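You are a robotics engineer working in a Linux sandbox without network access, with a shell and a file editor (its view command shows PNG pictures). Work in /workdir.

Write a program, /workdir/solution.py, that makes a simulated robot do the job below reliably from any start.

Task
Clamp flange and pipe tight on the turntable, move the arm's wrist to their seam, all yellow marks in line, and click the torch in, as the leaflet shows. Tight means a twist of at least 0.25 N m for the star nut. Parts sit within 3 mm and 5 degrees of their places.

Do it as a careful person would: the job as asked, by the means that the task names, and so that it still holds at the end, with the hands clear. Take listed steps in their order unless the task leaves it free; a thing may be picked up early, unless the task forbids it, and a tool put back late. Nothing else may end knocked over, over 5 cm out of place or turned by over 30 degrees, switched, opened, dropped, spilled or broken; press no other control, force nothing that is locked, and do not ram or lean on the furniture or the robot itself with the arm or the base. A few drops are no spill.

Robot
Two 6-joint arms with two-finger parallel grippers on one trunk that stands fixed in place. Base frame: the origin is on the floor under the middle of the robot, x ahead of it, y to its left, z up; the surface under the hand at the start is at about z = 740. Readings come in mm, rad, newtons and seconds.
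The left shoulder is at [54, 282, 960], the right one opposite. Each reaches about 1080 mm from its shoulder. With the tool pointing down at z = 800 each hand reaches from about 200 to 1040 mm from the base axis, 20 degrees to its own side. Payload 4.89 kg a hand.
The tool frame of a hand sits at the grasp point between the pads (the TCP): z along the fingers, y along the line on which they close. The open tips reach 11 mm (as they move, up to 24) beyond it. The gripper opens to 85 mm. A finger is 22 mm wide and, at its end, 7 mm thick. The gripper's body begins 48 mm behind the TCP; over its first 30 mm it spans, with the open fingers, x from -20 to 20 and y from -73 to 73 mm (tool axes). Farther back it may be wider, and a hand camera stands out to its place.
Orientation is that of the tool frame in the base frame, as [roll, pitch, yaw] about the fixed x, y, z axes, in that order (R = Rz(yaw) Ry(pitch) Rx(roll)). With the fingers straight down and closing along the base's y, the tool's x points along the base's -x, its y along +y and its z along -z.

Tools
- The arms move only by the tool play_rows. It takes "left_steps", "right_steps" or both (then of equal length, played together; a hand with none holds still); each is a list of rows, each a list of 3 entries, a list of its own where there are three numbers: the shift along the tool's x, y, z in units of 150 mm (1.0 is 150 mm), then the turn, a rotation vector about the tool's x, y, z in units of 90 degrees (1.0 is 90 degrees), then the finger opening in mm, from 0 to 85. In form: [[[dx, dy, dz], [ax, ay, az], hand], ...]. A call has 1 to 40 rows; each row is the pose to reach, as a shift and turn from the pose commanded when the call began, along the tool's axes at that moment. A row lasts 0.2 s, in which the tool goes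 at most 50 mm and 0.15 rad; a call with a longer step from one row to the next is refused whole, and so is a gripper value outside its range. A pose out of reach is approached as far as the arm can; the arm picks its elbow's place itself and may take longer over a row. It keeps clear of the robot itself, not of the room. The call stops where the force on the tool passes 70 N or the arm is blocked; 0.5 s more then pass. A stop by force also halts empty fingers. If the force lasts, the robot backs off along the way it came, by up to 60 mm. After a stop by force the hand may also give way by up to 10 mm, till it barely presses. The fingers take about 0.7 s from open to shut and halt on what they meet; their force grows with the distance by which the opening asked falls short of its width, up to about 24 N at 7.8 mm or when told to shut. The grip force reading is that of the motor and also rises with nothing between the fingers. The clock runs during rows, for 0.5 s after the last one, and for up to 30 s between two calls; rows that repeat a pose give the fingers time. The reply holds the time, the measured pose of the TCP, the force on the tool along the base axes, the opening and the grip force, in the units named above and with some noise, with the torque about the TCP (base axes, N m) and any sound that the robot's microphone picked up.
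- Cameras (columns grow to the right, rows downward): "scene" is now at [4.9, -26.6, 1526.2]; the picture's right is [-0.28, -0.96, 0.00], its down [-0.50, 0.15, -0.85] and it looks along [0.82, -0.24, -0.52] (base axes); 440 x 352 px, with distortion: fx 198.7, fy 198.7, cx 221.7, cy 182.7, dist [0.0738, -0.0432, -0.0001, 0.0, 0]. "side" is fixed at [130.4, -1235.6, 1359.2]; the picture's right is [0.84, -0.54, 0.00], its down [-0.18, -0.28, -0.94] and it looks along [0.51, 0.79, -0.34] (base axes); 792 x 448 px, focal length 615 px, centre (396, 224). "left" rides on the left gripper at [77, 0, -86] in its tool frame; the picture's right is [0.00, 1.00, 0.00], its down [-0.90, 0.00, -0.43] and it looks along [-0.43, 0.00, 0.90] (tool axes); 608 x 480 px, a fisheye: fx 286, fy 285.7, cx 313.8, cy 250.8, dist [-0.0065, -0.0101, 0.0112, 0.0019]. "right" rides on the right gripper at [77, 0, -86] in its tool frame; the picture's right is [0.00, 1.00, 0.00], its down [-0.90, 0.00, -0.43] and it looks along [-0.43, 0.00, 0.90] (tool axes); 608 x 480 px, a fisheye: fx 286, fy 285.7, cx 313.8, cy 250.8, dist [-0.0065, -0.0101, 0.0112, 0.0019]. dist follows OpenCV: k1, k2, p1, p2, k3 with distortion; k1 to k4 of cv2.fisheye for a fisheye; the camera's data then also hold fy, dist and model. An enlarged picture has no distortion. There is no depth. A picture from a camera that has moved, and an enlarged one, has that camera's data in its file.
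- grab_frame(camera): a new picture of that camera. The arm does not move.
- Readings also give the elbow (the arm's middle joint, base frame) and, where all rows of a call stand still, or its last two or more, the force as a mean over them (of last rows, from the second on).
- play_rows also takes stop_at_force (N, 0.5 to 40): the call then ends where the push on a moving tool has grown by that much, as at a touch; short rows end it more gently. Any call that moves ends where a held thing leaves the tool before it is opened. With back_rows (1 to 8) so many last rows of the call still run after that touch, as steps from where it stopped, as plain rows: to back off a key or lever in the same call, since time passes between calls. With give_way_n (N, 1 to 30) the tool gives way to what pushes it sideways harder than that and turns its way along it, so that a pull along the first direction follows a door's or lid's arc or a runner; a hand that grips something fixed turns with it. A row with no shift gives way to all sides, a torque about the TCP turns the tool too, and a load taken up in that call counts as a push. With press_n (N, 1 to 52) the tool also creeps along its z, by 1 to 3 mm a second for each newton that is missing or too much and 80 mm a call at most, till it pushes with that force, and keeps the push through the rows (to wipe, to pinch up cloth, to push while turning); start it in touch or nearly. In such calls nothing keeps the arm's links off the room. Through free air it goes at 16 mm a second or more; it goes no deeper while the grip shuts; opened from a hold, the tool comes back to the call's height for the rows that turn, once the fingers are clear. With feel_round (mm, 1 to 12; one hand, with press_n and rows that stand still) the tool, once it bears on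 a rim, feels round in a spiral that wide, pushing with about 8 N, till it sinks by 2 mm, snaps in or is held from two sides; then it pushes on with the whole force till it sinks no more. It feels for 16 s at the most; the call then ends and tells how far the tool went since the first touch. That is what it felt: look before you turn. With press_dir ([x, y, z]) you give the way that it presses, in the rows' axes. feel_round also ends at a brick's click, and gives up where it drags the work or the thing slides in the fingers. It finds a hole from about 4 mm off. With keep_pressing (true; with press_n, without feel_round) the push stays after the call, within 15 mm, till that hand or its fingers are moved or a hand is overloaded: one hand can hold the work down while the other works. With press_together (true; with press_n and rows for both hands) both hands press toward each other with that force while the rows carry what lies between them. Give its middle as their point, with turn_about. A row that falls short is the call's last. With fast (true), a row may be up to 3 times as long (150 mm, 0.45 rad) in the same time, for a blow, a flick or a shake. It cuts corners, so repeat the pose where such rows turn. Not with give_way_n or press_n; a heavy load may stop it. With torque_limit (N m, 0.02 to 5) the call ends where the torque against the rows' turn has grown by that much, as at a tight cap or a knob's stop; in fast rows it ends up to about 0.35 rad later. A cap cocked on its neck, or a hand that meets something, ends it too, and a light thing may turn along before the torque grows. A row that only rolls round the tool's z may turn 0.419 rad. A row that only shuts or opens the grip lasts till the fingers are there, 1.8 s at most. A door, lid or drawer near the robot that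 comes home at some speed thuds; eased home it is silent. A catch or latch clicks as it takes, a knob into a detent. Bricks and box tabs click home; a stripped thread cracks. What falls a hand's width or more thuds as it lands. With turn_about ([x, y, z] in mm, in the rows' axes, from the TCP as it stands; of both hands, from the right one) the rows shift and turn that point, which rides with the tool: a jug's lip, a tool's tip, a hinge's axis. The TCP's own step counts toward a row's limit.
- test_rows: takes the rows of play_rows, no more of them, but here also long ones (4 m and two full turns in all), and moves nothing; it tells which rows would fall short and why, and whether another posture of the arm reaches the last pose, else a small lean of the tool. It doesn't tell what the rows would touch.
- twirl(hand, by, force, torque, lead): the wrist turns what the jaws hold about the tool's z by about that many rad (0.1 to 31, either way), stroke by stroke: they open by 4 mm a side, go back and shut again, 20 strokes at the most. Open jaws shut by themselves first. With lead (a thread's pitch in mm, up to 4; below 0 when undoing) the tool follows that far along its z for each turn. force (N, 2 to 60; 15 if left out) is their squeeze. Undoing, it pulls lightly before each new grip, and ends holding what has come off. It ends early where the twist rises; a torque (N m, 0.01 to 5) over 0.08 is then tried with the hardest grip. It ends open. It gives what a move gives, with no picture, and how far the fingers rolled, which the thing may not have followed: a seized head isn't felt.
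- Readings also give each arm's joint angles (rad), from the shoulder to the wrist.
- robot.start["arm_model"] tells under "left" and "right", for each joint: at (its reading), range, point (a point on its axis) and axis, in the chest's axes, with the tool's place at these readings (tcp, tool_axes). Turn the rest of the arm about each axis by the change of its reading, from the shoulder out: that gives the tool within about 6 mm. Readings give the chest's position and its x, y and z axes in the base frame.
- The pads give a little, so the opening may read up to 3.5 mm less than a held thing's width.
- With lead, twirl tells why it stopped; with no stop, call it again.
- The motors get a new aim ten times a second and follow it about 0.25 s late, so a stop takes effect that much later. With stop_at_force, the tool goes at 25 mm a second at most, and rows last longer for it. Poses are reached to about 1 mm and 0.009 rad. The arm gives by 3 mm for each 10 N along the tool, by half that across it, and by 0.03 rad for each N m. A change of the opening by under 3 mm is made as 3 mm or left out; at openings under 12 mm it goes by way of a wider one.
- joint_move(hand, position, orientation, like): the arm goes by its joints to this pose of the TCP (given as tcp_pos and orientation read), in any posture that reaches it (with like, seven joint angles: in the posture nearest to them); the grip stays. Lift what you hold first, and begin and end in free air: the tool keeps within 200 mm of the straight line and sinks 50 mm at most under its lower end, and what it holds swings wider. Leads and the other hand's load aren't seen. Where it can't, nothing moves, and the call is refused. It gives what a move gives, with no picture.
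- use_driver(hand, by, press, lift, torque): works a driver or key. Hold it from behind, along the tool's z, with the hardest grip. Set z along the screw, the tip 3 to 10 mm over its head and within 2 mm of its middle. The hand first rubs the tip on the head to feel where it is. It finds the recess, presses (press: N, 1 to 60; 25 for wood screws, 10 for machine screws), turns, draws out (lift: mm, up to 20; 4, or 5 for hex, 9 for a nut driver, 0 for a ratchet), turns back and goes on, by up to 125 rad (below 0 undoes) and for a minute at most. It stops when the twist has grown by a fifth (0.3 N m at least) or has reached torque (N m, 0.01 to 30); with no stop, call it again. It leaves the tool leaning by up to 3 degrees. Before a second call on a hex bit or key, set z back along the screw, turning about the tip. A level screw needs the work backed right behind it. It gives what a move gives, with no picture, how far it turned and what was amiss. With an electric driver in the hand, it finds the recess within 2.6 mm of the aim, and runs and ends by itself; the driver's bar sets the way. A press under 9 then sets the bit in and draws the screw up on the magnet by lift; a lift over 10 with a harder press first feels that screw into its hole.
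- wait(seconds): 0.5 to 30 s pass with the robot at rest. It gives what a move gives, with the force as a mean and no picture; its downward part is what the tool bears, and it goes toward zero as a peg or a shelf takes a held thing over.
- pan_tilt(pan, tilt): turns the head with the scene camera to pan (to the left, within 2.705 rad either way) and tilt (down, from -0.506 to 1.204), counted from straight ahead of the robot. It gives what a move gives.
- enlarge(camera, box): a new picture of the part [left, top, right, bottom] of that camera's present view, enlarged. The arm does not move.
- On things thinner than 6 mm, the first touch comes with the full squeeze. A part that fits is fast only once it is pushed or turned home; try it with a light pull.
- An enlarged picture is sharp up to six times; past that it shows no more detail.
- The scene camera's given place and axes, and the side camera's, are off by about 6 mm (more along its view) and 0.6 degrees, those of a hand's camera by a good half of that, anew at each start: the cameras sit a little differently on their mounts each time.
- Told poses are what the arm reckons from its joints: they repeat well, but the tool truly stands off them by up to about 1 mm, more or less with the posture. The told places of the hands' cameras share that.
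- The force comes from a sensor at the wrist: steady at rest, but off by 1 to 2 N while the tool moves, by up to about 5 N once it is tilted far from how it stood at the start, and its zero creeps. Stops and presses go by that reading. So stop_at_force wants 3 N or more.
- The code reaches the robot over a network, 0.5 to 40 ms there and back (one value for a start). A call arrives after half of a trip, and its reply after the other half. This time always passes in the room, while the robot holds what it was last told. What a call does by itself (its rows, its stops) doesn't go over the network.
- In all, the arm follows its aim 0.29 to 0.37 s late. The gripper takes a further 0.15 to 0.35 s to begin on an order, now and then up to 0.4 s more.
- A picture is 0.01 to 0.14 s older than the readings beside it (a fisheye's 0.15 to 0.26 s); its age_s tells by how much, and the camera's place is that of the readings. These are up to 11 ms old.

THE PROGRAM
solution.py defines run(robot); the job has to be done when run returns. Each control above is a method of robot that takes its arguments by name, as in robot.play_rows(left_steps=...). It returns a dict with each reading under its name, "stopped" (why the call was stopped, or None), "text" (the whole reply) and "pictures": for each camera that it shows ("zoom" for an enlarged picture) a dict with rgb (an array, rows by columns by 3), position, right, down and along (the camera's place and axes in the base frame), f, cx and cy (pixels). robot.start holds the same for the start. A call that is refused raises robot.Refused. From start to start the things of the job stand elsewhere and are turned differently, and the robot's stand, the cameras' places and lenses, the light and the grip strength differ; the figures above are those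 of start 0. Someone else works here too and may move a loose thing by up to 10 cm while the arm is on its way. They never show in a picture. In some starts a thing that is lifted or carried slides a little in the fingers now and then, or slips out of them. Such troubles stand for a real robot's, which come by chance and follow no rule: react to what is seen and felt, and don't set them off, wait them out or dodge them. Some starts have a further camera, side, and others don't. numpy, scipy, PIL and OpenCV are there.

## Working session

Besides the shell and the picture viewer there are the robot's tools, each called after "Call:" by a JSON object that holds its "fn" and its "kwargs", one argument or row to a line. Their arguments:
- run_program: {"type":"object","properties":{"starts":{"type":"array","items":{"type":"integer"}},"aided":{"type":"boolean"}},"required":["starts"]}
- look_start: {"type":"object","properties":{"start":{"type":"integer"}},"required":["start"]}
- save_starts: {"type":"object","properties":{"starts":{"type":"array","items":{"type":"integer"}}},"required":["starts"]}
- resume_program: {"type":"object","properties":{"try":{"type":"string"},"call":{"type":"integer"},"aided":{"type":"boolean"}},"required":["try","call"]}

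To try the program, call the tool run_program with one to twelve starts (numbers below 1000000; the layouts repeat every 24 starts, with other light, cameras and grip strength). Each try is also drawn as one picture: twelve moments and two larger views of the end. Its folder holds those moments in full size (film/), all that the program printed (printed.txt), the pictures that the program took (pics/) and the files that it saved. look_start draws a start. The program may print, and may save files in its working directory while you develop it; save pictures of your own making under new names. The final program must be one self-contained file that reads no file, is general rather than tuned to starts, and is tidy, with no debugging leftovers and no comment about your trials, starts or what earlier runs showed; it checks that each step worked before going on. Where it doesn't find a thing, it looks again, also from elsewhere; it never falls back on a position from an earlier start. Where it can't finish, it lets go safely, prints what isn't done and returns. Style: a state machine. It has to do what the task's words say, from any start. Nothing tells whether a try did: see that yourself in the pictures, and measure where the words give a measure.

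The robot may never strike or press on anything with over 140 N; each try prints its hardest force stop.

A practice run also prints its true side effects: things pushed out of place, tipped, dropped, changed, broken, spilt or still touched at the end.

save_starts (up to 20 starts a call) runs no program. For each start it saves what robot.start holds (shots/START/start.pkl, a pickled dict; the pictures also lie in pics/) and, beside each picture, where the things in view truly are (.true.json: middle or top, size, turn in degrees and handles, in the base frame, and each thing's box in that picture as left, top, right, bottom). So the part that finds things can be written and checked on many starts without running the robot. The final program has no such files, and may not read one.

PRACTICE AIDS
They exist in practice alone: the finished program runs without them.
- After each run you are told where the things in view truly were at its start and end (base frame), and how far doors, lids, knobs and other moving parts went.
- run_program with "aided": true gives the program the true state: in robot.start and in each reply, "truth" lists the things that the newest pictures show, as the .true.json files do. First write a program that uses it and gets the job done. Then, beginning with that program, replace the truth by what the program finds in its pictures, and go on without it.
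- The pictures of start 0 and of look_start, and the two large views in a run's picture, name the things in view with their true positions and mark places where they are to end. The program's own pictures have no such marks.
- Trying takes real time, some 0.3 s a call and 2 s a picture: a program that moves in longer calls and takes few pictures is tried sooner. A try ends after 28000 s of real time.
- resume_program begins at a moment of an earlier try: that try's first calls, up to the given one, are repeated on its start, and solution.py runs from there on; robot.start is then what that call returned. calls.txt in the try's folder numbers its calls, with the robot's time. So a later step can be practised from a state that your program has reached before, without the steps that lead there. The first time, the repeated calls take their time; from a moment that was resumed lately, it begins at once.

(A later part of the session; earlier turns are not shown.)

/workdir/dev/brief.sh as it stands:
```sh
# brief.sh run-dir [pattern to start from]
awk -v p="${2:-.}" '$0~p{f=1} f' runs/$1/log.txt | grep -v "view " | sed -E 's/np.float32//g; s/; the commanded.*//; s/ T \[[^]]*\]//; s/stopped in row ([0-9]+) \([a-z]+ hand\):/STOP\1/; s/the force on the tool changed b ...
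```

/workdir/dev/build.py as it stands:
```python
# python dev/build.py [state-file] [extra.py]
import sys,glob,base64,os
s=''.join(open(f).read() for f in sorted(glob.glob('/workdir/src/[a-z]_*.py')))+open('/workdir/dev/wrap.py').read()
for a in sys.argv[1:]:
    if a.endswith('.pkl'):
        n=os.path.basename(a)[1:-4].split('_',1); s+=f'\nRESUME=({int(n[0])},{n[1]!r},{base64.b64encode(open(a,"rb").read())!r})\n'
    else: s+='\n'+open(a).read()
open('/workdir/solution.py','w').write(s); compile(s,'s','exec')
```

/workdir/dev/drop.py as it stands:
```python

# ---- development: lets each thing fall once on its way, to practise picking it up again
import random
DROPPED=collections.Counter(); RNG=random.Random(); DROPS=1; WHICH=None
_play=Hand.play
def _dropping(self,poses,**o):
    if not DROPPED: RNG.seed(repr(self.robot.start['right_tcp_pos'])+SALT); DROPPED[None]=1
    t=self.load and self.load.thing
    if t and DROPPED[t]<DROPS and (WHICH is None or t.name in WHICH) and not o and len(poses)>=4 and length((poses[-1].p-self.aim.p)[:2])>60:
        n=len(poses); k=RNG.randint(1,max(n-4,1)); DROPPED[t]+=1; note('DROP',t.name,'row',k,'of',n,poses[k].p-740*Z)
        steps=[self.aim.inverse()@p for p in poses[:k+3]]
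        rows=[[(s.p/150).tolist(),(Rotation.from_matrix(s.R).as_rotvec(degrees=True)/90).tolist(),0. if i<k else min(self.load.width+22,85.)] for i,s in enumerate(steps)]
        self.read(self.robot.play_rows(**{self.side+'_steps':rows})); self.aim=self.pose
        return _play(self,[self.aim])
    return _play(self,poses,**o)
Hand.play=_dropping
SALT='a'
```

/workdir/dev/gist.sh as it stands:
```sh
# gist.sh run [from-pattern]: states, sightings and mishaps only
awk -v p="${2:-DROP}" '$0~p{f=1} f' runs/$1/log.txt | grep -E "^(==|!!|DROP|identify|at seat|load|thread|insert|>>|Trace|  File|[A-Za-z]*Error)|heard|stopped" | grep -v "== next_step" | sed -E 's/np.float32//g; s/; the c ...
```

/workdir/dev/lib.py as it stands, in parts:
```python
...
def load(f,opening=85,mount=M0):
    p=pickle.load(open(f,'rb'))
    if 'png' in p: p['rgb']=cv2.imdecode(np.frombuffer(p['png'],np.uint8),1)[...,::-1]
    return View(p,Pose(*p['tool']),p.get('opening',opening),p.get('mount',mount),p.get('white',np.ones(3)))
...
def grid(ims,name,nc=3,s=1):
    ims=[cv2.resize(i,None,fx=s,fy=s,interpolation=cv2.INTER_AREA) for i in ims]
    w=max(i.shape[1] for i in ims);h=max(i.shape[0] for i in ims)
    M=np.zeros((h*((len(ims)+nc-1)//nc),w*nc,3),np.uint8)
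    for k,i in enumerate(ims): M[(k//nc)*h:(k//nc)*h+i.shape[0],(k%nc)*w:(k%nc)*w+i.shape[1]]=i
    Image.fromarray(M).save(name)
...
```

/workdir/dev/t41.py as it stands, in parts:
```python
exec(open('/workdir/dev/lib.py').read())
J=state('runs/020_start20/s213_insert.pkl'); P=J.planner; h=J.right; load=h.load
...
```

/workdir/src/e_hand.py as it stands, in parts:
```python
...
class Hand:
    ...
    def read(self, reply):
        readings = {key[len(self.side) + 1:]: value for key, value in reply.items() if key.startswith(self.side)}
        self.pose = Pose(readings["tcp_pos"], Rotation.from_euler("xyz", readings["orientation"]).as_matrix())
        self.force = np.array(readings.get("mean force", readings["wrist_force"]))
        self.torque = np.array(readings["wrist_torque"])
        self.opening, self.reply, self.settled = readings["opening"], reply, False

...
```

```bash
cd /workdir && for d in runs/01[678]_* runs/020_*; do grep -v "view " $d/log.txt | grep -B4 'slipped out' | grep -E "^ ?[0-9]+ |slipped" | sed -E 's/np.float32//g; s/; the commanded.*//; s/ T \[[^]]*\]//; s/ z \[[^]]*\]//; s/ F \[[^]]*\]//' | cut -c1-150 | sed "s#^#${d:5} #"; done
```

```text
016_start13  31   39.9 r [745.7  82.3  37.8] q6 -3 op 26.0 
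016_start13  32   41.3 r [745.6  82.   97.5] q6 -3 op 26.0 
016_start13  33   42.9 r [749.1  74.4 173.2] q6 -2 op 0.0 stopped in row 5 (right hand): the held thing left the tool
016_start13 !! mishap the mandrel slipped out
016_start8  62   89.4 r [921.2 169.5  41.6] q6 -3 op 56.4 
016_start8  63   91.6 r [921.2 169.6  41.5] q6 -3 op 33.3 
016_start8  64   92.9 r [921.5 169.9 101.1] q6 -3 op 0.0 stopped in row 4 (right hand): the held thing left the tool
016_start8 !! mishap the pipe slipped out
016_start8 193  508.0 r [ 852.3 -444.8   28.6] q6 35 op 21.4 
016_start8 194  509.5 r [ 852.  -444.8   88.6] q6 35 op 21.4 
016_start8 195  511.5 r [ 831.  -423.4   91.4] q6 84 op 0.0 stopped in row 7 (right hand): the held thing left the tool
016_start8 !! mishap the torch slipped out
017_start11 147  414.4 r [ 827.6 -666.2   27.2] q6 -45 op 49.2 
017_start11 148  415.8 r [ 827.6 -666.2   27.3] q6 -46 op 26.8 
017_start11 149  417.4 r [ 827.5 -666.3   87.5] q6 -46 op 0.0 stopped in row 4 (right hand): the held thing left the tool
017_start11 !! mishap the torch slipped out
017_start11 169  449.7 r [ 793.2 -602.5   28.5] q6 -54 op 26.8 
017_start11 170  451.1 r [ 793.5 -602.4   88. ] q6 -54 op 26.8 
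017_start11 171  456.1 r [ 807.  -392.7  260. ] q6 28 op 0.0 heard: thud stopped in row 22 (right hand): the held thing left the tool
017_start11 !! mishap the torch slipped out
017_start15  31   41.6 r [881.3 229.8  37. ] q6 1 op 26.5 
017_start15  32   43.1 r [881.3 229.8  96.3] q6 1 op 26.5 
017_start15  33   45.2 r [739.2  96.5  97.3] q6 -2 op 0.0 stopped in row 7 (right hand): the held thing left the tool
017_start15 !! mishap the mandrel slipped out
017_start16  63   93.6 r [716.4  57.6  43.3] q6 -4 op 33.5 
017_start16  64   95.0 r [716.1  57.1 102.5] q6 -4 op 33.5 
017_start16  65   96.6 r [773.2 -47.2 179.5] q6 -1 op 0.0 heard: thud stopped in row 6 (right hand): the held thing left the tool
017_start16 !! mishap the pipe slipped out
017_start16  95  151.8 r [939.   64.2  26.6] q6 35 op 62.1 
017_start16  96  153.6 r [939.   64.2  26.7] q6 35 op 39.7 
017_start16  97  154.9 r [938.8  64.3  87.5] q6 35 op 0.0 stopped in row 4 (right hand): the held thing left the tool
017_start16 !! mishap the washer slipped out
018_start17  75  113.9 r [868.4 127.3  24.2] q6 -4 op 80.3 
018_start17  76  115.8 r [868.3 127.1  24.2] q6 -4 op 56.8 
018_start17  77  117.1 r [868.1 127.   84.2] q6 -4 op 46.4 stopped in row 4 (right hand): the held thing left the tool
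018_start17 !! mishap the flange slipped out
018_start17 153  260.3 r [779.8  64.9  29.7] q6 10 op 39.7 
018_start17 154  261.8 r [780.   65.   89.6] q6 10 op 39.7 
018_start17 155  263.7 r [805.7 -60.3 186.1] q6 5 op 0.0 heard: thud stopped in row 6 (right hand): the held thing left the tool
018_start17 !! mishap the star nut slipped out
018_start27 165  447.7 r [ 859.9 -597.2   30.5] q6 103 op 21.6 
018_start27 166  449.1 r [ 860.5 -596.7   90.1] q6 103 op 21.6 
018_start27 167  450.6 r [ 856.7 -598.1  167.9] q6 100 op 0.0 heard: thud stopped in row 5 (right hand): the held thing left the tool
018_start27 !! mishap the torch slipped out
018_start39  92  132.9 l [976.1 153.2  44.1] q6 -8 op 56.5 
018_start39  93  135.0 l [976.  153.3  44.3] q6 -8 op 32.8 
018_start39  94  136.3 l [975.8 152.5 103.8] q6 -8 op 0.0 stopped in row 4 (left hand): the held thing left the tool
018_start39 !! mishap the pipe slipped out
020_start20 214  547.3 r [ 777.7 -518.3  169.6] q6 120 op 0.0 heard: thud stopped in row 11 (right hand): the held thing left the tool
020_start20 !! mishap the torch slipped out
020_start22 189  488.8 r [ 804.  -431.    27.3] q6 -40 op 49.3 
020_start22 190  491.0 r [ 804.  -431.    27.4] q6 -40 op 26.9 
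020_start22 191  492.5 r [ 803.9 -430.8   87.5] q6 -40 op 0.0 stopped in row 4 (right hand): the held thing left the tool
020_start22 !! mishap the torch slipped out
020_start30  82  115.6 r [660.7 216.4  42.9] q6 8 op 56.1 
020_start30  83  117.6 r [660.7 216.5  42.9] q6 8 op 33.2 
020_start30  84  118.8 r [661.  216.6 102.6] q6 8 op 0.0 stopped in row 4 (right hand): the held thing left the tool
020_start30 !! mishap the pipe slipped out
020_start42 201  518.7 r [ 784.6 -429.6   31.8] q6 110 op 26.4 
020_start42 202  520.2 r [ 784.5 -429.3   91.4] q6 110 op 26.4 
020_start42 203  522.7 r [ 788.7 -414.1  249.2] q6 101 op 0.0 heard: thud stopped in row 9 (right hand): the held thing left the tool
020_start42 !! mishap the torch slipped out
020_start56 203  504.3 r [ 853.2 -445.    28.8] q6 36 op 44.5 
020_start56 204  506.1 r [ 853.2 -445.    28.7] q6 36 op 21.8 
020_start56 205  507.5 r [ 853.1 -445.1   88.8] q6 36 op 0.0 stopped in row 4 (right hand): the held thing left the tool
020_start56 !! mishap the torch slipped out
```

```bash
cd /workdir && rm -rf bak/src_020 && cp -r src bak/src_020 && sed -i "s/^SALT=.*/SALT='b'/" dev/drop.py && python dev/build.py dev/drop.py
```

```text
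(no output)
```

Call:
{"fn": "run_program", "kwargs": {
  "starts": [0,2,3,5,6,7,8,9,10,11]
}}

```text
start 0: the program ran to its end; ended at 799 s after 382 calls; force stops 0; side effects: tp mandrel was dropped, not set down; tp torch was dropped, not set down; tp flange was dropped, not set down; picture: runs/021_start0/film.png
truly, at the start (base frame, mm): copper mandrel middle [706.0, -52.0, 758.0], turned -99.0 degrees; steel flange middle [851.0, 43.0, 746.0], turned 94.0 degrees; pipe stub middle [718.0, 58.0, 765.0], turned -52.0 degrees; brass clamp washer middle [983.0, 39.0, 745.0], turned -174.0 degrees; star nut middle [796.0, 250.0, 755.0], turned -110.0 degrees; teaching torch middle [893.0, -489.0, 756.0], turned -45.0 degrees; forearm middle [788.0, -352.0, 910.0], turned to 45.0 degrees (shut 15.0, open 120.0); wrist middle [743.0, -412.0, 901.0], turned to 0.0 degrees (shut 0.0, open 60.0); upper arm middle [856.0, -340.0, 945.0], turned to 90.0 degrees (shut -15.0, open 105.0)
truly, at the end (base frame, mm): copper mandrel middle [820.0, -130.0, 825.0], turned -78.0 degrees; steel flange middle [819.0, -130.0, 821.0], turned 82.0 degrees; pipe stub middle [819.0, -130.0, 852.0], turned -136.0 degrees; brass clamp washer middle [820.0, -130.0, 882.0], turned -154.0 degrees; star nut middle [820.0, -130.0, 902.0], turned -102.0 degrees; teaching torch middle [820.0, -218.0, 897.0], turned -130.0 degrees
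truly, parts that move: forearm turns from 15 (shut) to 120 (open) degrees: 45 at the start, 44.7 to 91 on the way, 90.3 at the end; wrist turns from 0 (shut) to 60 (open) degrees: 0 at the start, 0 to 45.6 on the way, 45.3 at the end; upper arm turns from -15 (shut) to 105 (open) degrees: 90 at the start, -0.3 to 90.3 on the way, -0.1 at the end
end: attempts {'mandrel': 5, 'flange': 3, 'pipe': 4, 'washer': 3, 'star nut': 8, 'torch': 4}

start 2: the program ran to its end; ended at 417 s after 279 calls; force stops 0; side effects: tp nut on the floor; picture: runs/021_start2/film.png
truly, at the start (base frame, mm): copper mandrel middle [736.0, 141.0, 758.0], turned 162.0 degrees; steel flange middle [679.0, -191.0, 746.0], turned 37.0 degrees; pipe stub middle [907.0, 12.0, 765.0], turned 82.0 degrees; brass clamp washer middle [696.0, -28.0, 745.0], turned -7.0 degrees; star nut middle [750.0, 52.0, 755.0], turned 103.0 degrees; teaching torch middle [822.0, -486.0, 756.0], turned -158.0 degrees; forearm middle [788.0, -352.0, 910.0], turned to 45.0 degrees (shut 15.0, open 120.0); wrist middle [743.0, -412.0, 901.0], turned to 0.0 degrees (shut 0.0, open 60.0); upper arm middle [856.0, -340.0, 945.0], turned to 90.0 degrees (shut -15.0, open 105.0)
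truly, at the end (base frame, mm): copper mandrel middle [820.0, -130.0, 825.0], turned -146.0 degrees; steel flange middle [820.0, -130.0, 821.0], turned 44.0 degrees; pipe stub middle [819.0, -130.0, 852.0], turned 62.0 degrees; brass clamp washer middle [820.0, -130.0, 882.0], turned -104.0 degrees; star nut middle [-1933.0, -2810.0, 15.0], turned -60.0 degrees; teaching torch middle [822.0, -486.0, 756.0], turned -158.0 degrees; wrist middle [743.0, -412.0, 901.0], turned to 0.0 degrees (shut 0.0, open 60.0); forearm middle [788.0, -352.0, 910.0], turned to 45.0 degrees (shut 15.0, open 120.0); upper arm middle [856.0, -340.0, 945.0], turned to 90.0 degrees (shut -15.0, open 105.0)
truly, parts that move: forearm turns from 15 (shut) to 120 (open) degrees: 45 at the start, 45 to 45 on the way, 45 at the end; wrist turns from 0 (shut) to 60 (open) degrees: 0 at the start, 0 to 0 on the way, 0 at the end; upper arm turns from -15 (shut) to 105 (open) degrees: 90 at the start, 90 to 90 on the way, 90 at the end
Not done: star nut, wrist, forearm, upper arm, torch
end: attempts {'mandrel': 3, 'flange': 3, 'pipe': 3, 'washer': 5, 'star nut': 15}

start 3: the program ran to its end; ended at 176 s after 141 calls; force stops 0; side effects: none; picture: runs/021_start3/film.png
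truly, at the start (base frame, mm): copper mandrel middle [682.0, -50.0, 758.0], turned 112.0 degrees; steel flange middle [863.0, -20.0, 746.0], turned -2.0 degrees; pipe stub middle [810.0, 100.0, 765.0], turned 31.0 degrees; brass clamp washer middle [674.0, -263.0, 745.0], turned -90.0 degrees; star nut middle [679.0, 38.0, 755.0], turned -146.0 degrees; teaching torch middle [861.0, -600.0, 754.0], turned 129.0 degrees; wrist middle [743.0, -512.0, 901.0], turned to 0.0 degrees (shut 0.0, open 60.0); forearm middle [788.0, -452.0, 910.0], turned to 45.0 degrees (shut 15.0, open 120.0); upper arm middle [856.0, -440.0, 945.0], turned to 90.0 degrees (shut -15.0, open 105.0)
truly, at the end (base frame, mm): copper mandrel middle [752.0, -165.0, 763.0], turned -162.0 degrees; steel flange middle [863.0, -20.0, 746.0], turned -2.0 degrees; pipe stub middle [810.0, 100.0, 765.0], turned 31.0 degrees; brass clamp washer middle [674.0, -263.0, 745.0], turned -90.0 degrees; star nut middle [679.0, 38.0, 755.0], turned -146.0 degrees; teaching torch middle [861.0, -600.0, 754.0], turned 129.0 degrees; wrist middle [743.0, -512.0, 901.0], turned to 0.0 degrees (shut 0.0, open 60.0); forearm middle [788.0, -452.0, 910.0], turned to 45.0 degrees (shut 15.0, open 120.0); upper arm middle [856.0, -440.0, 945.0], turned to 90.0 degrees (shut -15.0, open 105.0)
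truly, parts that move: wrist turns from 0 (shut) to 60 (open) degrees: 0 at the start, 0 to 0 on the way, 0 at the end; forearm turns from 15 (shut) to 120 (open) degrees: 45 at the start, 45 to 45 on the way, 45 at the end; upper arm turns from -15 (shut) to 105 (open) degrees: 90 at the start, 90 to 90 on the way, 90 at the end
Not done: mandrel, flange, pipe, washer, star nut, wrist, forearm, upper arm, torch
end: attempts {'mandrel': 15}

start 5: the program ran to its end; ended at 346 s after 193 calls; force stops 0; side effects: tp flange on the floor; picture: runs/021_start5/film.png
truly, at the start (base frame, mm): copper mandrel middle [838.0, -34.0, 758.0], turned -101.0 degrees; steel flange middle [783.0, 75.0, 746.0], turned -12.0 degrees; pipe stub middle [701.0, 83.0, 765.0], turned 128.0 degrees; brass clamp washer middle [875.0, 37.0, 745.0], turned -107.0 degrees; star nut middle [731.0, -68.0, 755.0], turned -116.0 degrees; teaching torch middle [903.0, -629.0, 756.0], turned -117.0 degrees; forearm middle [788.0, -402.0, 910.0], turned to 45.0 degrees (shut 15.0, open 120.0); wrist middle [743.0, -462.0, 901.0], turned to 0.0 degrees (shut 0.0, open 60.0); upper arm middle [856.0, -390.0, 945.0], turned to 90.0 degrees (shut -15.0, open 105.0)
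truly, at the end (base frame, mm): copper mandrel middle [820.0, -180.0, 825.0], turned -126.0 degrees; steel flange middle [1532.0, 3305.0, 6.0], turned -18.0 degrees; pipe stub middle [701.0, 83.0, 765.0], turned 128.0 degrees; brass clamp washer middle [875.0, 37.0, 745.0], turned -107.0 degrees; star nut middle [731.0, -68.0, 755.0], turned -116.0 degrees; teaching torch middle [903.0, -629.0, 756.0], turned -117.0 degrees; wrist middle [743.0, -462.0, 901.0], turned to 0.0 degrees (shut 0.0, open 60.0); forearm middle [788.0, -402.0, 910.0], turned to 45.0 degrees (shut 15.0, open 120.0); upper arm middle [856.0, -390.0, 945.0], turned to 90.0 degrees (shut -15.0, open 105.0)
truly, parts that move: forearm turns from 15 (shut) to 120 (open) degrees: 45 at the start, 45 to 45 on the way, 45 at the end; wrist turns from 0 (shut) to 60 (open) degrees: 0 at the start, 0 to 0 on the way, 0 at the end; upper arm turns from -15 (shut) to 105 (open) degrees: 90 at the start, 90 to 90 on the way, 90 at the end
Not done: flange, pipe, washer, star nut, wrist, forearm, upper arm, torch
end: attempts {'mandrel': 3, 'flange': 15}

start 6: the program ran to its end; ended at 818 s after 391 calls; force stops 0; side effects: none; picture: runs/021_start6/film.png
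truly, at the start (base frame, mm): copper mandrel middle [855.0, 89.0, 758.0], turned -64.0 degrees; steel flange middle [675.0, -139.0, 746.0], turned -159.0 degrees; pipe stub middle [662.0, 218.0, 765.0], turned -118.0 degrees; brass clamp washer middle [837.0, 190.0, 745.0], turned 149.0 degrees; star nut middle [691.0, 4.0, 755.0], turned 166.0 degrees; teaching torch middle [1042.0, -404.0, 756.0], turned -7.0 degrees; forearm middle [788.0, -302.0, 910.0], turned to 45.0 degrees (shut 15.0, open 120.0); wrist middle [743.0, -362.0, 901.0], turned to 0.0 degrees (shut 0.0, open 60.0); upper arm middle [856.0, -290.0, 945.0], turned to 90.0 degrees (shut -15.0, open 105.0)
truly, at the end (base frame, mm): copper mandrel middle [820.0, -80.0, 825.0], turned -59.0 degrees; steel flange middle [819.0, -80.0, 821.0], turned -159.0 degrees; pipe stub middle [820.0, -80.0, 852.0], turned -126.0 degrees; brass clamp washer middle [820.0, -80.0, 882.0], turned 143.0 degrees; star nut middle [820.0, -80.0, 902.0], turned -132.0 degrees; teaching torch middle [820.0, -168.0, 897.0], turned 101.0 degrees
truly, parts that move: forearm turns from 15 (shut) to 120 (open) degrees: 45 at the start, 45 to 90.8 on the way, 90.2 at the end; wrist turns from 0 (shut) to 60 (open) degrees: 0 at the start, 0 to 45.6 on the way, 45.4 at the end; upper arm turns from -15 (shut) to 105 (open) degrees: 90 at the start, -0.4 to 90.4 on the way, -0.2 at the end
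end: attempts {'mandrel': 3, 'flange': 5, 'pipe': 3, 'washer': 3, 'star nut': 8, 'torch': 4}

start 7: the program ran to its end; ended at 839 s after 385 calls; force stops 0; side effects: tp torch was dropped, not set down; tp mandrel was dropped, not set down; tp pipe was dropped, not set down; tp washer was dropped, not set down; picture: runs/021_start7/film.png
truly, at the start (base frame, mm): copper mandrel middle [853.0, 97.0, 758.0], turned -42.0 degrees; steel flange middle [671.0, -36.0, 746.0], turned 93.0 degrees; pipe stub middle [813.0, 237.0, 765.0], turned -88.0 degrees; brass clamp washer middle [693.0, -197.0, 745.0], turned -74.0 degrees; star nut middle [682.0, 43.0, 755.0], turned 95.0 degrees; teaching torch middle [906.0, -453.0, 756.0], turned -112.0 degrees; forearm middle [788.0, -302.0, 910.0], turned to 45.0 degrees (shut 15.0, open 120.0); wrist middle [743.0, -362.0, 901.0], turned to 0.0 degrees (shut 0.0, open 60.0); upper arm middle [856.0, -290.0, 945.0], turned to 90.0 degrees (shut -15.0, open 105.0)
truly, at the end (base frame, mm): copper mandrel middle [820.0, -80.0, 825.0], turned -42.0 degrees; steel flange middle [820.0, -80.0, 821.0], turned 10.0 degrees; pipe stub middle [820.0, -80.0, 852.0], turned -72.0 degrees; brass clamp washer middle [820.0, -80.0, 882.0], turned -62.0 degrees; star nut middle [820.0, -80.0, 902.0], turned 148.0 degrees; teaching torch middle [821.0, -167.0, 897.0], turned 24.0 degrees
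truly, parts that move: forearm turns from 15 (shut) to 120 (open) degrees: 45 at the start, 44.3 to 90.5 on the way, 90.2 at the end; wrist turns from 0 (shut) to 60 (open) degrees: 0 at the start, 0 to 45.7 on the way, 45.4 at the end; upper arm turns from -15 (shut) to 105 (open) degrees: 90 at the start, -0.8 to 90.3 on the way, -0.3 at the end
end: attempts {'mandrel': 3, 'flange': 3, 'pipe': 8, 'washer': 3, 'star nut': 5, 'torch': 4}

start 8: the program ran to its end; ended at 429 s after 277 calls; force stops 0; side effects: none; picture: runs/021_start8/film.png
truly, at the start (base frame, mm): copper mandrel middle [832.0, 105.0, 758.0], turned 34.0 degrees; steel flange middle [836.0, 190.0, 746.0], turned -86.0 degrees; pipe stub middle [925.0, 173.0, 765.0], turned 66.0 degrees; brass clamp washer middle [740.0, -22.0, 745.0], turned -12.0 degrees; star nut middle [965.0, 256.0, 755.0], turned -66.0 degrees; teaching torch middle [857.0, -449.0, 754.0], turned -154.0 degrees; wrist middle [793.0, -312.0, 901.0], turned to 0.0 degrees (shut 0.0, open 60.0); forearm middle [838.0, -252.0, 910.0], turned to 45.0 degrees (shut 15.0, open 120.0); upper arm middle [906.0, -240.0, 945.0], turned to 90.0 degrees (shut -15.0, open 105.0)
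truly, at the end (base frame, mm): copper mandrel middle [870.0, -30.0, 825.0], turned -117.0 degrees; steel flange middle [869.0, -30.0, 821.0], turned -81.0 degrees; pipe stub middle [869.0, -30.0, 852.0], turned 98.0 degrees; brass clamp washer middle [783.0, -44.0, 750.0], turned -10.0 degrees; star nut middle [965.0, 256.0, 755.0], turned -66.0 degrees; teaching torch middle [857.0, -449.0, 754.0], turned -154.0 degrees; wrist middle [793.0, -312.0, 901.0], turned to 0.0 degrees (shut 0.0, open 60.0); forearm middle [838.0, -252.0, 910.0], turned to 45.0 degrees (shut 15.0, open 120.0)
truly, parts that move: wrist turns from 0 (shut) to 60 (open) degrees: 0 at the start, 0 to 0 on the way, 0 at the end; forearm turns from 15 (shut) to 120 (open) degrees: 45 at the start, 45 to 45 on the way, 45 at the end; upper arm turns from -15 (shut) to 105 (open) degrees: 90 at the start, 90 to 90 on the way, 90 at the end
Not done: washer, star nut, wrist, forearm, upper arm, torch
end: attempts {'mandrel': 3, 'flange': 7, 'pipe': 3, 'washer': 15}

start 9: the program ran to its end; ended at 282 s after 159 calls; force stops 0; side effects: tp flange was dropped, not set down; tp mandrel was dropped, not set down; tp pipe was dropped, not set down; picture: runs/021_start9/film.png
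truly, at the start (base frame, mm): copper mandrel middle [847.0, 16.0, 758.0], turned -178.0 degrees; steel flange middle [687.0, -36.0, 746.0], turned 108.0 degrees; pipe stub middle [927.0, 22.0, 765.0], turned -140.0 degrees; brass clamp washer middle [910.0, 128.0, 745.0], turned -10.0 degrees; star nut middle [956.0, 220.0, 755.0], turned -24.0 degrees; teaching torch middle [801.0, -510.0, 756.0], turned 110.0 degrees; forearm middle [788.0, -352.0, 910.0], turned to 45.0 degrees (shut 15.0, open 120.0); wrist middle [743.0, -412.0, 901.0], turned to 0.0 degrees (shut 0.0, open 60.0); upper arm middle [856.0, -340.0, 945.0], turned to 90.0 degrees (shut -15.0, open 105.0)
truly, at the end (base frame, mm): copper mandrel middle [820.0, -130.0, 825.0], turned 166.0 degrees; steel flange middle [820.0, -130.0, 821.0], turned -126.0 degrees; pipe stub middle [994.0, -15.0, 757.0], turned 122.0 degrees; brass clamp washer middle [910.0, 128.0, 745.0], turned -10.0 degrees; star nut middle [956.0, 220.0, 755.0], turned -24.0 degrees; teaching torch middle [801.0, -510.0, 756.0], turned 110.0 degrees; wrist middle [743.0, -412.0, 901.0], turned to 0.0 degrees (shut 0.0, open 60.0); forearm middle [788.0, -352.0, 910.0], turned to 45.0 degrees (shut 15.0, open 120.0); upper arm middle [856.0, -340.0, 945.0], turned to 90.0 degrees (shut -15.0, open 105.0)
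truly, parts that move: forearm turns from 15 (shut) to 120 (open) degrees: 45 at the start, 45 to 45 on the way, 45 at the end; wrist turns from 0 (shut) to 60 (open) degrees: 0 at the start, 0 to 0 on the way, 0 at the end; upper arm turns from -15 (shut) to 105 (open) degrees: 90 at the start, 90 to 90 on the way, 90 at the end
Not done: pipe, washer, star nut, wrist, forearm, upper arm, torch
end: attempts {'mandrel': 3, 'flange': 3, 'pipe': 15}

start 10: the program ran to its end; ended at 292 s after 174 calls; force stops 0; side effects: none; picture: runs/021_start10/film.png
truly, at the start (base frame, mm): copper mandrel middle [803.0, 180.0, 758.0], turned -149.0 degrees; steel flange middle [679.0, -217.0, 746.0], turned 27.0 degrees; pipe stub middle [687.0, 15.0, 765.0], turned -1.0 degrees; brass clamp washer middle [663.0, 129.0, 745.0], turned -106.0 degrees; star nut middle [989.0, 139.0, 755.0], turned 39.0 degrees; teaching torch middle [865.0, -473.0, 756.0], turned 29.0 degrees; forearm middle [788.0, -352.0, 910.0], turned to 45.0 degrees (shut 15.0, open 120.0); wrist middle [743.0, -412.0, 901.0], turned to 0.0 degrees (shut 0.0, open 60.0); upper arm middle [856.0, -340.0, 945.0], turned to 90.0 degrees (shut -15.0, open 105.0)
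truly, at the end (base frame, mm): copper mandrel middle [820.0, -130.0, 825.0], turned -173.0 degrees; steel flange middle [820.0, -130.0, 821.0], turned 41.0 degrees; pipe stub middle [620.0, 114.0, 757.0], turned -80.0 degrees; brass clamp washer middle [663.0, 129.0, 745.0], turned -106.0 degrees; star nut middle [989.0, 139.0, 755.0], turned 39.0 degrees; teaching torch middle [865.0, -473.0, 756.0], turned 29.0 degrees; wrist middle [743.0, -412.0, 901.0], turned to 0.0 degrees (shut 0.0, open 60.0); forearm middle [788.0, -352.0, 910.0], turned to 45.0 degrees (shut 15.0, open 120.0); upper arm middle [856.0, -340.0, 945.0], turned to 90.0 degrees (shut -15.0, open 105.0)
truly, parts that move: forearm turns from 15 (shut) to 120 (open) degrees: 45 at the start, 45 to 45 on the way, 45 at the end; wrist turns from 0 (shut) to 60 (open) degrees: 0 at the start, 0 to 0 on the way, 0 at the end; upper arm turns from -15 (shut) to 105 (open) degrees: 90 at the start, 90 to 90 on the way, 90 at the end
Not done: pipe, washer, star nut, wrist, forearm, upper arm, torch
end: attempts {'mandrel': 3, 'flange': 3, 'pipe': 15}

start 11: the program ran to its end; ended at 393 s after 264 calls; force stops 0; side effects: tp nut on the floor; picture: runs/021_start11/film.png
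truly, at the start (base frame, mm): copper mandrel middle [654.0, -19.0, 758.0], turned -2.0 degrees; steel flange middle [715.0, -121.0, 746.0], turned -150.0 degrees; pipe stub middle [929.0, -11.0, 765.0], turned 58.0 degrees; brass clamp washer middle [848.0, 77.0, 745.0], turned -144.0 degrees; star nut middle [730.0, 140.0, 755.0], turned -137.0 degrees; teaching torch middle [782.0, -682.0, 756.0], turned -162.0 degrees; wrist middle [743.0, -412.0, 901.0], turned to 0.0 degrees (shut 0.0, open 60.0); forearm middle [788.0, -352.0, 910.0], turned to 45.0 degrees (shut 15.0, open 120.0); upper arm middle [856.0, -340.0, 945.0], turned to 90.0 degrees (shut -15.0, open 105.0)
truly, at the end (base frame, mm): copper mandrel middle [820.0, -130.0, 825.0], turned 6.0 degrees; steel flange middle [820.0, -130.0, 821.0], turned -158.0 degrees; pipe stub middle [820.0, -131.0, 852.0], turned 51.0 degrees; brass clamp washer middle [820.0, -130.0, 882.0], turned -151.0 degrees; star nut middle [4229.0, 1230.0, 20.0], turned -178.0 degrees; teaching torch middle [782.0, -682.0, 756.0], turned -162.0 degrees; wrist middle [743.0, -412.0, 901.0], turned to 0.0 degrees (shut 0.0, open 60.0); forearm middle [788.0, -352.0, 910.0], turned to 45.0 degrees (shut 15.0, open 120.0); upper arm middle [856.0, -340.0, 945.0], turned to 90.0 degrees (shut -15.0, open 105.0)
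truly, parts that move: wrist turns from 0 (shut) to 60 (open) degrees: 0 at the start, 0 to 0 on the way, 0 at the end; forearm turns from 15 (shut) to 120 (open) degrees: 45 at the start, 45 to 45 on the way, 45 at the end; upper arm turns from -15 (shut) to 105 (open) degrees: 90 at the start, 90 to 90 on the way, 90 at the end
Not done: star nut, wrist, forearm, upper arm, torch
end: attempts {'mandrel': 3, 'flange': 3, 'pipe': 3, 'washer': 3, 'star nut': 15}
```

```bash
cd /workdir && for s in 2 5 11 3 8 9 10; do echo "=== $s"; n=$(grep -n DROP runs/021_start$s/log.txt | tail -1 | cut -d: -f2- | cut -c1-14); sh dev/gist.sh 021_start$s "$n" 140 | head -22; done
```

```text
=== 2
DROP star nut row 8 of 12 [ 820.4 -129.5  240. ]
212  327.6 r [ 820.6 -129.9  224.9] z [0.01, 0.0, -1.0] q6 1 F [ 0.1  0.  -0.2] op 62.0 heard: thud
213  329.9 r [ 820.4 -129.8  224.8] z [0.01, 0.0, -1.0] q6 1 F [ 0.2 -0.1 -0. ] op 0.0 heard: thud, thud, thud, thud
!! mishap the star nut slipped out
== recover star nut call 213
== check_seat star nut call 215
at seat star nut 0.25 [-0.   0.   4.7] [-0.004, 0.0, 1.0]
== find star nut call 218
== check_seat star nut call 235
at seat star nut 0.3 [-0.1 -0.   4.5] [-0.0, 0.003, 1.0]
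== find star nut call 238
== check_seat star nut call 255
at seat star nut 0.26 [-0.1  0.5  5.2] [0.002, 0.005, 1.0]
== find star nut call 258
== check_seat star nut call 274
at seat star nut 0.29 [-0.1  0.5  4.8] [0.002, 0.005, 1.0]
== finish star nut call 278
>> Not done: star nut, wrist, forearm, upper arm, torch
=== 5
DROP flange row 8 of 14 [ 809.6 -135.   211.7]
 85  119.8 r [ 815.8 -181.5  239.8] z [0.41, 0.07, -0.91] q6 -2 F [1.  1.6 0.2] op 0.0 heard: thud, thud
!! mishap the flange slipped out
== recover flange call 85
== find flange call 87
identify flange [0.69, 0.5] [ 979.7 -760.4  740. ] [-0. -0.  1.]
identify flange [0.4, 0.56] [ 746.5 -182.6  777. ] [ 1. -0. -0.]
identify flange [0.0, -0.3] [ 919.2 -385.6  748. ] [ 0. -0.  1.]
identify flange [0.55, 0.54] [ 925.5 -128.6  748. ] [ 0. -0.  1.]
identify flange [0.56, 0.56] [ 915.7 -167.5  777.2] [-0.3  1.  -0. ]
identify flange [0.83, 0.65] [1007.  -637.8  740. ] [-0.  0.  1.]
identify flange [0.51, 0.49] [ 773.2 -142.9  748. ] [ 0. -0.  1.]
identify flange [0.51, 0.48] [ 773.  -142.9  748. ] [ 0. -0.  1.]
identify flange [0.63, 0.46] [ 929.  -132.5  748. ] [-0. -0.  1.]
identify flange [0.64, 0.46] [ 929.  -132.3  748. ] [0. 0. 1.]
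identify flange [0.61, 0.56] [ 773.5 -132.9  748. ] [0. 0. 1.]
identify flange [0.55, 0.59] [ 770.7 -445.6  777.3] [-0.2  1.  -0. ]
identify flange [0.59, 0.61] [ 770.4 -445.5  777.3] [-0.2  1.  -0. ]
identify flange [0.48, 0.57] [ 744.7 -196.4  777.5] [1. 0. 0.]
== check_seat flange call 119
at seat flange 0.39 [-0.2 -0.2  4.6] [-0.003, -0.002, 1.0]
at seat flange 0.49 [ 1.6  0.2 16.1] [-0.372, -0.025, 0.928]
=== 11
DROP star nut row 7 of 14 [795.4 -55.7 199. ]
197  301.8 r [ 811.6 -104.9  226.2] z [0.0, -0.01, -1.0] q6 2 F [0.1 0.1 0.3] op 61.6 heard: thud
198  303.6 r [ 811.5 -104.9  226.6] z [0.0, -0.01, -1.0] q6 2 F [-0.   0.4  0.6] op 0.0 heard: thud, thud
!! mishap the star nut slipped out
== recover star nut call 198
== check_seat star nut call 200
at seat star nut 0.31 [-0.1  0.3 16.5] [-0.01, 0.006, 1.0]
== find star nut call 203
== check_seat star nut call 220
at seat star nut 0.3 [ 0.   0.3 16. ] [-0.001, 0.007, 1.0]
== find star nut call 223
== check_seat star nut call 240
at seat star nut 0.29 [ 0.  -0.4 17.1] [-0.003, -0.007, 1.0]
== find star nut call 243
== check_seat star nut call 259
at seat star nut 0.25 [-0.  -0.2 18.6] [-0.01, -0.005, 1.0]
== finish star nut call 263
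>> Not done: star nut, wrist, forearm, upper arm, torch
=== 3
DROP mandrel row 3 of 11 [ 739.4 -130.5  161.2]
 53   69.3 r [ 769.8 -170.4  192.8] z [0.41, 0.04, -0.91] q6 5 F [-0.5  0.1 -1.1] op 48.9 heard: thud
!! mishap the mandrel slipped out
== recover mandrel call 54
== check_seat mandrel call 56
at seat mandrel 0.14 [ 0.  -0.1 47.7] [0.001, -0.005, 1.0]
== find mandrel call 59
identify mandrel [0.73, 0.68, 0.56] [ 753.5 -159.8  748. ] [0. 0. 1.]
identify mandrel [0.62, 0.78, 0.59] [ 744.5 -145.8  773.3] [ 0.3 -0.9 -0.3]
identify mandrel [0.52, 0.66, 0.51] [ 894.1 -538.2  766.2] [-0.9  0.  -0.4]
identify mandrel [0.76, 0.68, 0.5] [ 755.5 -152.8  740. ] [ 0. -0.  1.]
identify mandrel [0.73, 0.72, 0.65] [ 752.8 -150.9  740. ] [-0. -0.  1.]
identify mandrel [0.38, 0.28, 0.26] [ 891.7 -552.3  740. ] [-0. -0.  1.]
== check_seat mandrel call 82
at seat mandrel 0.15 [ 0.1 -0.3 47.6] [0.005, -0.005, 1.0]
== find mandrel call 85
identify mandrel [0.68, 0.76, 0.57] [ 744.4 -146.   773.3] [ 0.3 -0.9 -0.3]
identify mandrel [0.58, 0.66, 0.44] [ 893.7 -537.2  766.9] [-0.9 -0.  -0.4]
identify mandrel [0.8, 0.7, 0.54] [ 755.9 -153.   740. ] [ 0. -0.  1.]
identify mandrel [0.71, 0.62, 0.67] [ 752.4 -150.6  740. ] [-0. -0.  1.]
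identify mandrel [0.5, 0.62, 0.15] [ 857.9 -538.7  766.3] [ 0.8 -0.4 -0.4]
identify mandrel [0.38, 0.28, 0.25] [ 891.4 -552.4  740. ] [-0.  0.  1.]
=== 8
DROP washer row 5 of 12 [811.8 -27.9 184.3]
!! mishap the washer slipped out
== recover washer call 192
== check_seat washer call 194
at seat washer 0.27 [0.2 0.  4.2] [-0.001, -0.002, 1.0]
== find washer call 197
identify washer [0.85, 0.8] [784.1 -46.3 740. ] [-0. -0.  1.]
identify washer [0.71, 0.67] [784.5 -39.4 740. ] [-0. -0.  1.]
identify washer [0.96, 1.05] [780.5 -48.8 759.8] [-0.1  1.   0. ]
== approach washer call 217
!! mishap neither hand can take the washer where it is
== recover washer call 217
== find washer call 217
identify washer [0.87, 0.8] [784.2 -46.4 740. ] [-0. -0.  1.]
identify washer [0.72, 0.72] [778.2 -53.8 760.6] [ 0.   1.  -0.1]
identify washer [0.96, 1.04] [780.9 -49.7 759.9] [-0.1  1.   0. ]
== approach washer call 234
!! mishap neither hand can take the washer where it is
== recover washer call 234
== find washer call 234
identify washer [0.72, 0.68] [783.8 -39.7 740. ] [-0.  0.  1.]
identify washer [0.92, 1.06] [780.7 -49.4 759.8] [-0.1  1.   0. ]
=== 9
DROP pipe row 5 of 10 [843.7 -92.6 205.6]
!! mishap the pipe slipped out
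== recover pipe call 125
== check_seat pipe call 127
at seat pipe 0.24 [-0.1 -0.1  9.4] [0.005, -0.003, 1.0]
at seat pipe 0.58 [ 6.1 -6.1 19.4] [-0.189, -0.323, 0.927]
== find pipe call 130
identify pipe [0.6, 0.37] [904.6 -76.5 748. ] [-0. -0.  1.]
identify pipe [0.77, 0.52] [904.6 -76.6 748. ] [-0. -0.  1.]
identify pipe [0.65, 1.27] [1016.9    0.7  757. ] [-0.8 -0.5 -0. ]
== approach pipe call 136
!! mishap neither hand can take the pipe where it is
== recover pipe call 136
== find pipe call 136
identify pipe [0.56, 1.15] [1015.5   -1.4  756.7] [-0.8 -0.5 -0. ]
== approach pipe call 141
!! mishap neither hand can take the pipe where it is
== recover pipe call 141
== find pipe call 141
identify pipe [0.61, 1.19] [975.5 -25.1 756.7] [0.8 0.5 0. ]
== approach pipe call 146
!! mishap neither hand can take the pipe where it is
=== 10
DROP pipe row 6 of 10 [ 802.  -112.5  222.9]
!! mishap the pipe slipped out
== recover pipe call 116
== check_seat pipe call 118
at seat pipe 0.26 [-0.1 -0.1  9.7] [-0.002, -0.007, 1.0]
at seat pipe 0.71 [ 7.3 -6.6 14.8] [-0.166, -0.293, 0.942]
== find pipe call 121
identify pipe [0.91, 1.13] [ 828.4 -483.3  758. ] [-0.9 -0.5 -0. ]
== approach pipe call 125
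!! mishap there is no free way for the right hand
== recover pipe call 125
== find pipe call 125
identify pipe [0.82, 1.21] [ 837.5 -479.5  756.6] [-0.9 -0.4  0. ]
== approach pipe call 130
identify pipe [0.64, 0.72] [ 816.7 -497.9  759.7] [ 0.8  0.6 -0.1]
identify pipe [0.64, 0.65] [ 809.8 -491.5  756.4] [ 1.   0.2 -0. ]
identify pipe [0.77, 0.58] [ 777.5 -283.9  748.2] [ 0. -0.  1.]
identify pipe [0.44, 0.41] [ 753.9 -390.8  747.9] [-0.  0.  1.]
== find pipe call 138
!! mishap there is no free way for the right hand
== recover pipe call 138
== find pipe call 140
```

```bash
cd /workdir && grep -n "identify\|view " runs/021_start3/log.txt | sed -n '/identify mandrel \[0.73, 0.68/,+12p' | cut -c1-120; grep -B1 "identify washer" runs/021_start8/log.txt | tail -40 | head -24| cut -c1-120; grep -B1 "identify pipe" runs/021_start9/log.txt | tail -12 | cut -c1-120; sh dev/brief.sh 021_start10 "DROP pipe" | head -40
```

```text
90:identify mandrel [0.73, 0.68, 0.56] [ 753.5 -159.8  748. ] [0. 0. 1.]
94:       view 67 look left
95:       view 68 look_at left
96:identify mandrel [0.62, 0.78, 0.59] [ 744.5 -145.8  773.3] [ 0.3 -0.9 -0.3]
97:       view 69 look_at left
98:identify mandrel [0.52, 0.66, 0.51] [ 894.1 -538.2  766.2] [-0.9  0.  -0.4]
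102:       view 73 look right
103:       view 74 look_at right
104:identify mandrel [0.76, 0.68, 0.5] [ 755.5 -152.8  740. ] [ 0. -0.  1.]
107:       view 77 look right
108:       view 78 look_at right
109:identify mandrel [0.73, 0.72, 0.65] [ 752.8 -150.9  740. ] [-0. -0.  1.]
112:       view 81 look right
identify washer [1.39, 0.65] [739.9 -22.7 740. ] [-0. -0.  1.]
--
       view 205 look_at left
identify washer [0.85, 0.8] [784.1 -46.3 740. ] [-0. -0.  1.]
--
       view 210 look_at right
identify washer [0.71, 0.67] [784.5 -39.4 740. ] [-0. -0.  1.]
--
       view 217 look_at right
identify washer [0.96, 1.05] [780.5 -48.8 759.8] [-0.1  1.   0. ]
--
       view 222 look_at left
identify washer [0.87, 0.8] [784.2 -46.4 740. ] [-0. -0.  1.]
--
       view 227 look_at right
identify washer [0.72, 0.72] [778.2 -53.8 760.6] [ 0.   1.  -0.1]
--
       view 234 look_at right
identify washer [0.96, 1.04] [780.9 -49.7 759.9] [-0.1  1.   0. ]
--
       view 238 look_at right
identify washer [0.72, 0.68] [783.8 -39.7 740. ] [-0.  0.  1.]
--
       view 245 look_at right
--
       view 146 look_at right
identify pipe [0.61, 1.19] [975.5 -25.1 756.7] [0.8 0.5 0. ]
--
       view 150 look_at right
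identify pipe [0.72, 1.25] [974.6 -26.4 756.6] [0.8 0.5 0. ]
--
       view 154 look_at right
identify pipe [0.71, 1.12] [ 824.9 -583.6  756.8] [-0.3  0.9  0. ]
--
       view 158 look_at right
identify pipe [0.63, 1.21] [974.8 -25.9 756.6] [0.8 0.5 0. ]
DROP pipe row 6 of 10 [ 802.  -112.5  222.9]
115  174.7 r [ 819.4 -131.1  239.8] z [0.21, 0.03, -0.98] q6 1 F [ 0.1 -0.5  0.2] op 56.1 
116  176.3 r [ 819.4 -131.1  239.7] z [0.21, 0.03, -0.98] q6 1 F [-0.  -0.5  0.2] op 0.0 
!! mishap the pipe slipped out
== recover pipe call 116
117  177.8 r [ 819.4 -131.1  239.7] z [0.21, 0.03, -0.98] q6 1 F [-0.  -0.5  0.2] op 20.0 
118  180.0 r [ 810.9 -132.2  279.7] z [0.21, 0.03, -0.98] q6 2 F [ 0.2 -1.   0.4] op 20.0 
== check_seat pipe call 118
119  181.6 r [ 818.7 -130.4  215.3] z [0.32, 0.12, -0.94] q6 0 F [-0.1 -0.7  0.8] op 85.1 
120  182.7 r [ 818.7 -130.3  215.3] z [0.32, 0.12, -0.94] q6 0 F [ 0.  -0.7  1. ] op 85.1 
at seat pipe 0.26 [-0.1 -0.1  9.7] [-0.002, -0.007, 1.0]
at seat pipe 0.71 [ 7.3 -6.6 14.8] [-0.166, -0.293, 0.942]
== next_step pipe call 121
== find pipe call 121
122  185.4 r [638.5 -99.9 389.9] z [0.35, 0.0, -0.94] q6 19 F [ 0.2 -1.1  1.3] op 85.1 
123  186.4 r [638.8 -99.9 389.8] z [0.35, 0.0, -0.94] q6 19 F [ 0.3 -1.1  1. ] op 85.1 
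identify pipe [0.91, 1.13] [ 828.4 -483.3  758. ] [-0.9 -0.5 -0. ]
== approach pipe call 125
!! mishap there is no free way for the right hand
== recover pipe call 125
== next_step pipe call 125
== find pipe call 125
126  199.7 r [ 498.5 -448.7  378.4] z [0.01, 0.01, -1.0] q6 -0 F [0.4 0.2 0.1] op 56.3 
127  202.0 l [638.5 139.3 389.6] z [0.34, 0.0, -0.94] q6 -15 F [-1.8  1.4  0.2] op 85.1 
128  203.0 l [638.6 139.2 389.5] z [0.34, -0.0, -0.94] q6 -15 F [-1.8  1.5 -0.1] op 85.1 
identify pipe [0.82, 1.21] [ 837.5 -479.5  756.6] [-0.9 -0.4  0. ]
== approach pipe call 130
131  214.6 l [499.7 449.7 379.7] z [0.01, -0.0, -1.0] q6 0 F [-0.4 -0.1  0.5] op 85.1 
132  218.3 r [ 803.7 -496.7   82.6] z [0.77, 0.38, -0.51] q6 -38 F [-1.9 -1.   2.4] op 56.3 
133  219.3 r [ 803.6 -497.    82.4] z [0.77, 0.38, -0.51] q6 -38 F [-1.9 -1.4  2.4] op 56.3 
identify pipe [0.64, 0.72] [ 816.7 -497.9  759.7] [ 0.8  0.6 -0.1]
identify pipe [0.64, 0.65] [ 809.8 -491.5  756.4] [ 1.   0.2 -0. ]
identify pipe [0.77, 0.58] [ 777.5 -283.9  748.2] [ 0. -0.  1.]
identify pipe [0.44, 0.41] [ 753.9 -390.8  747.9] [-0.  0.  1.]
== next_step pipe call 138
== find pipe call 138
!! mishap there is no free way for the right hand
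== recover pipe call 138
139  222.6 r [ 803.6 -497.    82.4] z [0.77, 0.38, -0.51] q6 -38 F [-1.9 -1.4  2.4] op 85.1 
140  224.8 r [ 772.8 -512.5  102.7] z [0.77, 0.38, -0.51] q6 -41 F [-1.4 -1.4  2.6] op 85.1 
```

```bash
cd /workdir && python - <<'EOF'
exec(open('/workdir/dev/lib.py').read())
ims=[]
for r,n in (('3',68),('3',74),('3',78),('8',205),('8',210),('8',217),('9',146),('10',124),('10',125)):
    v=load(f'runs/021_start{r}/v{n:03d}.pkl'); im=cv2.resize(v.rgb.astype(np.uint8),(420,420) if v.size[0]==v.size[1] else (530,420)); cv2.putText(im,f'{r}:{n}',(4,14),0,.5,(255,255,0),1); ims.append(im)
grid(ims,'my/drop21.png',3)
EOF
```

```text
(no output)
```

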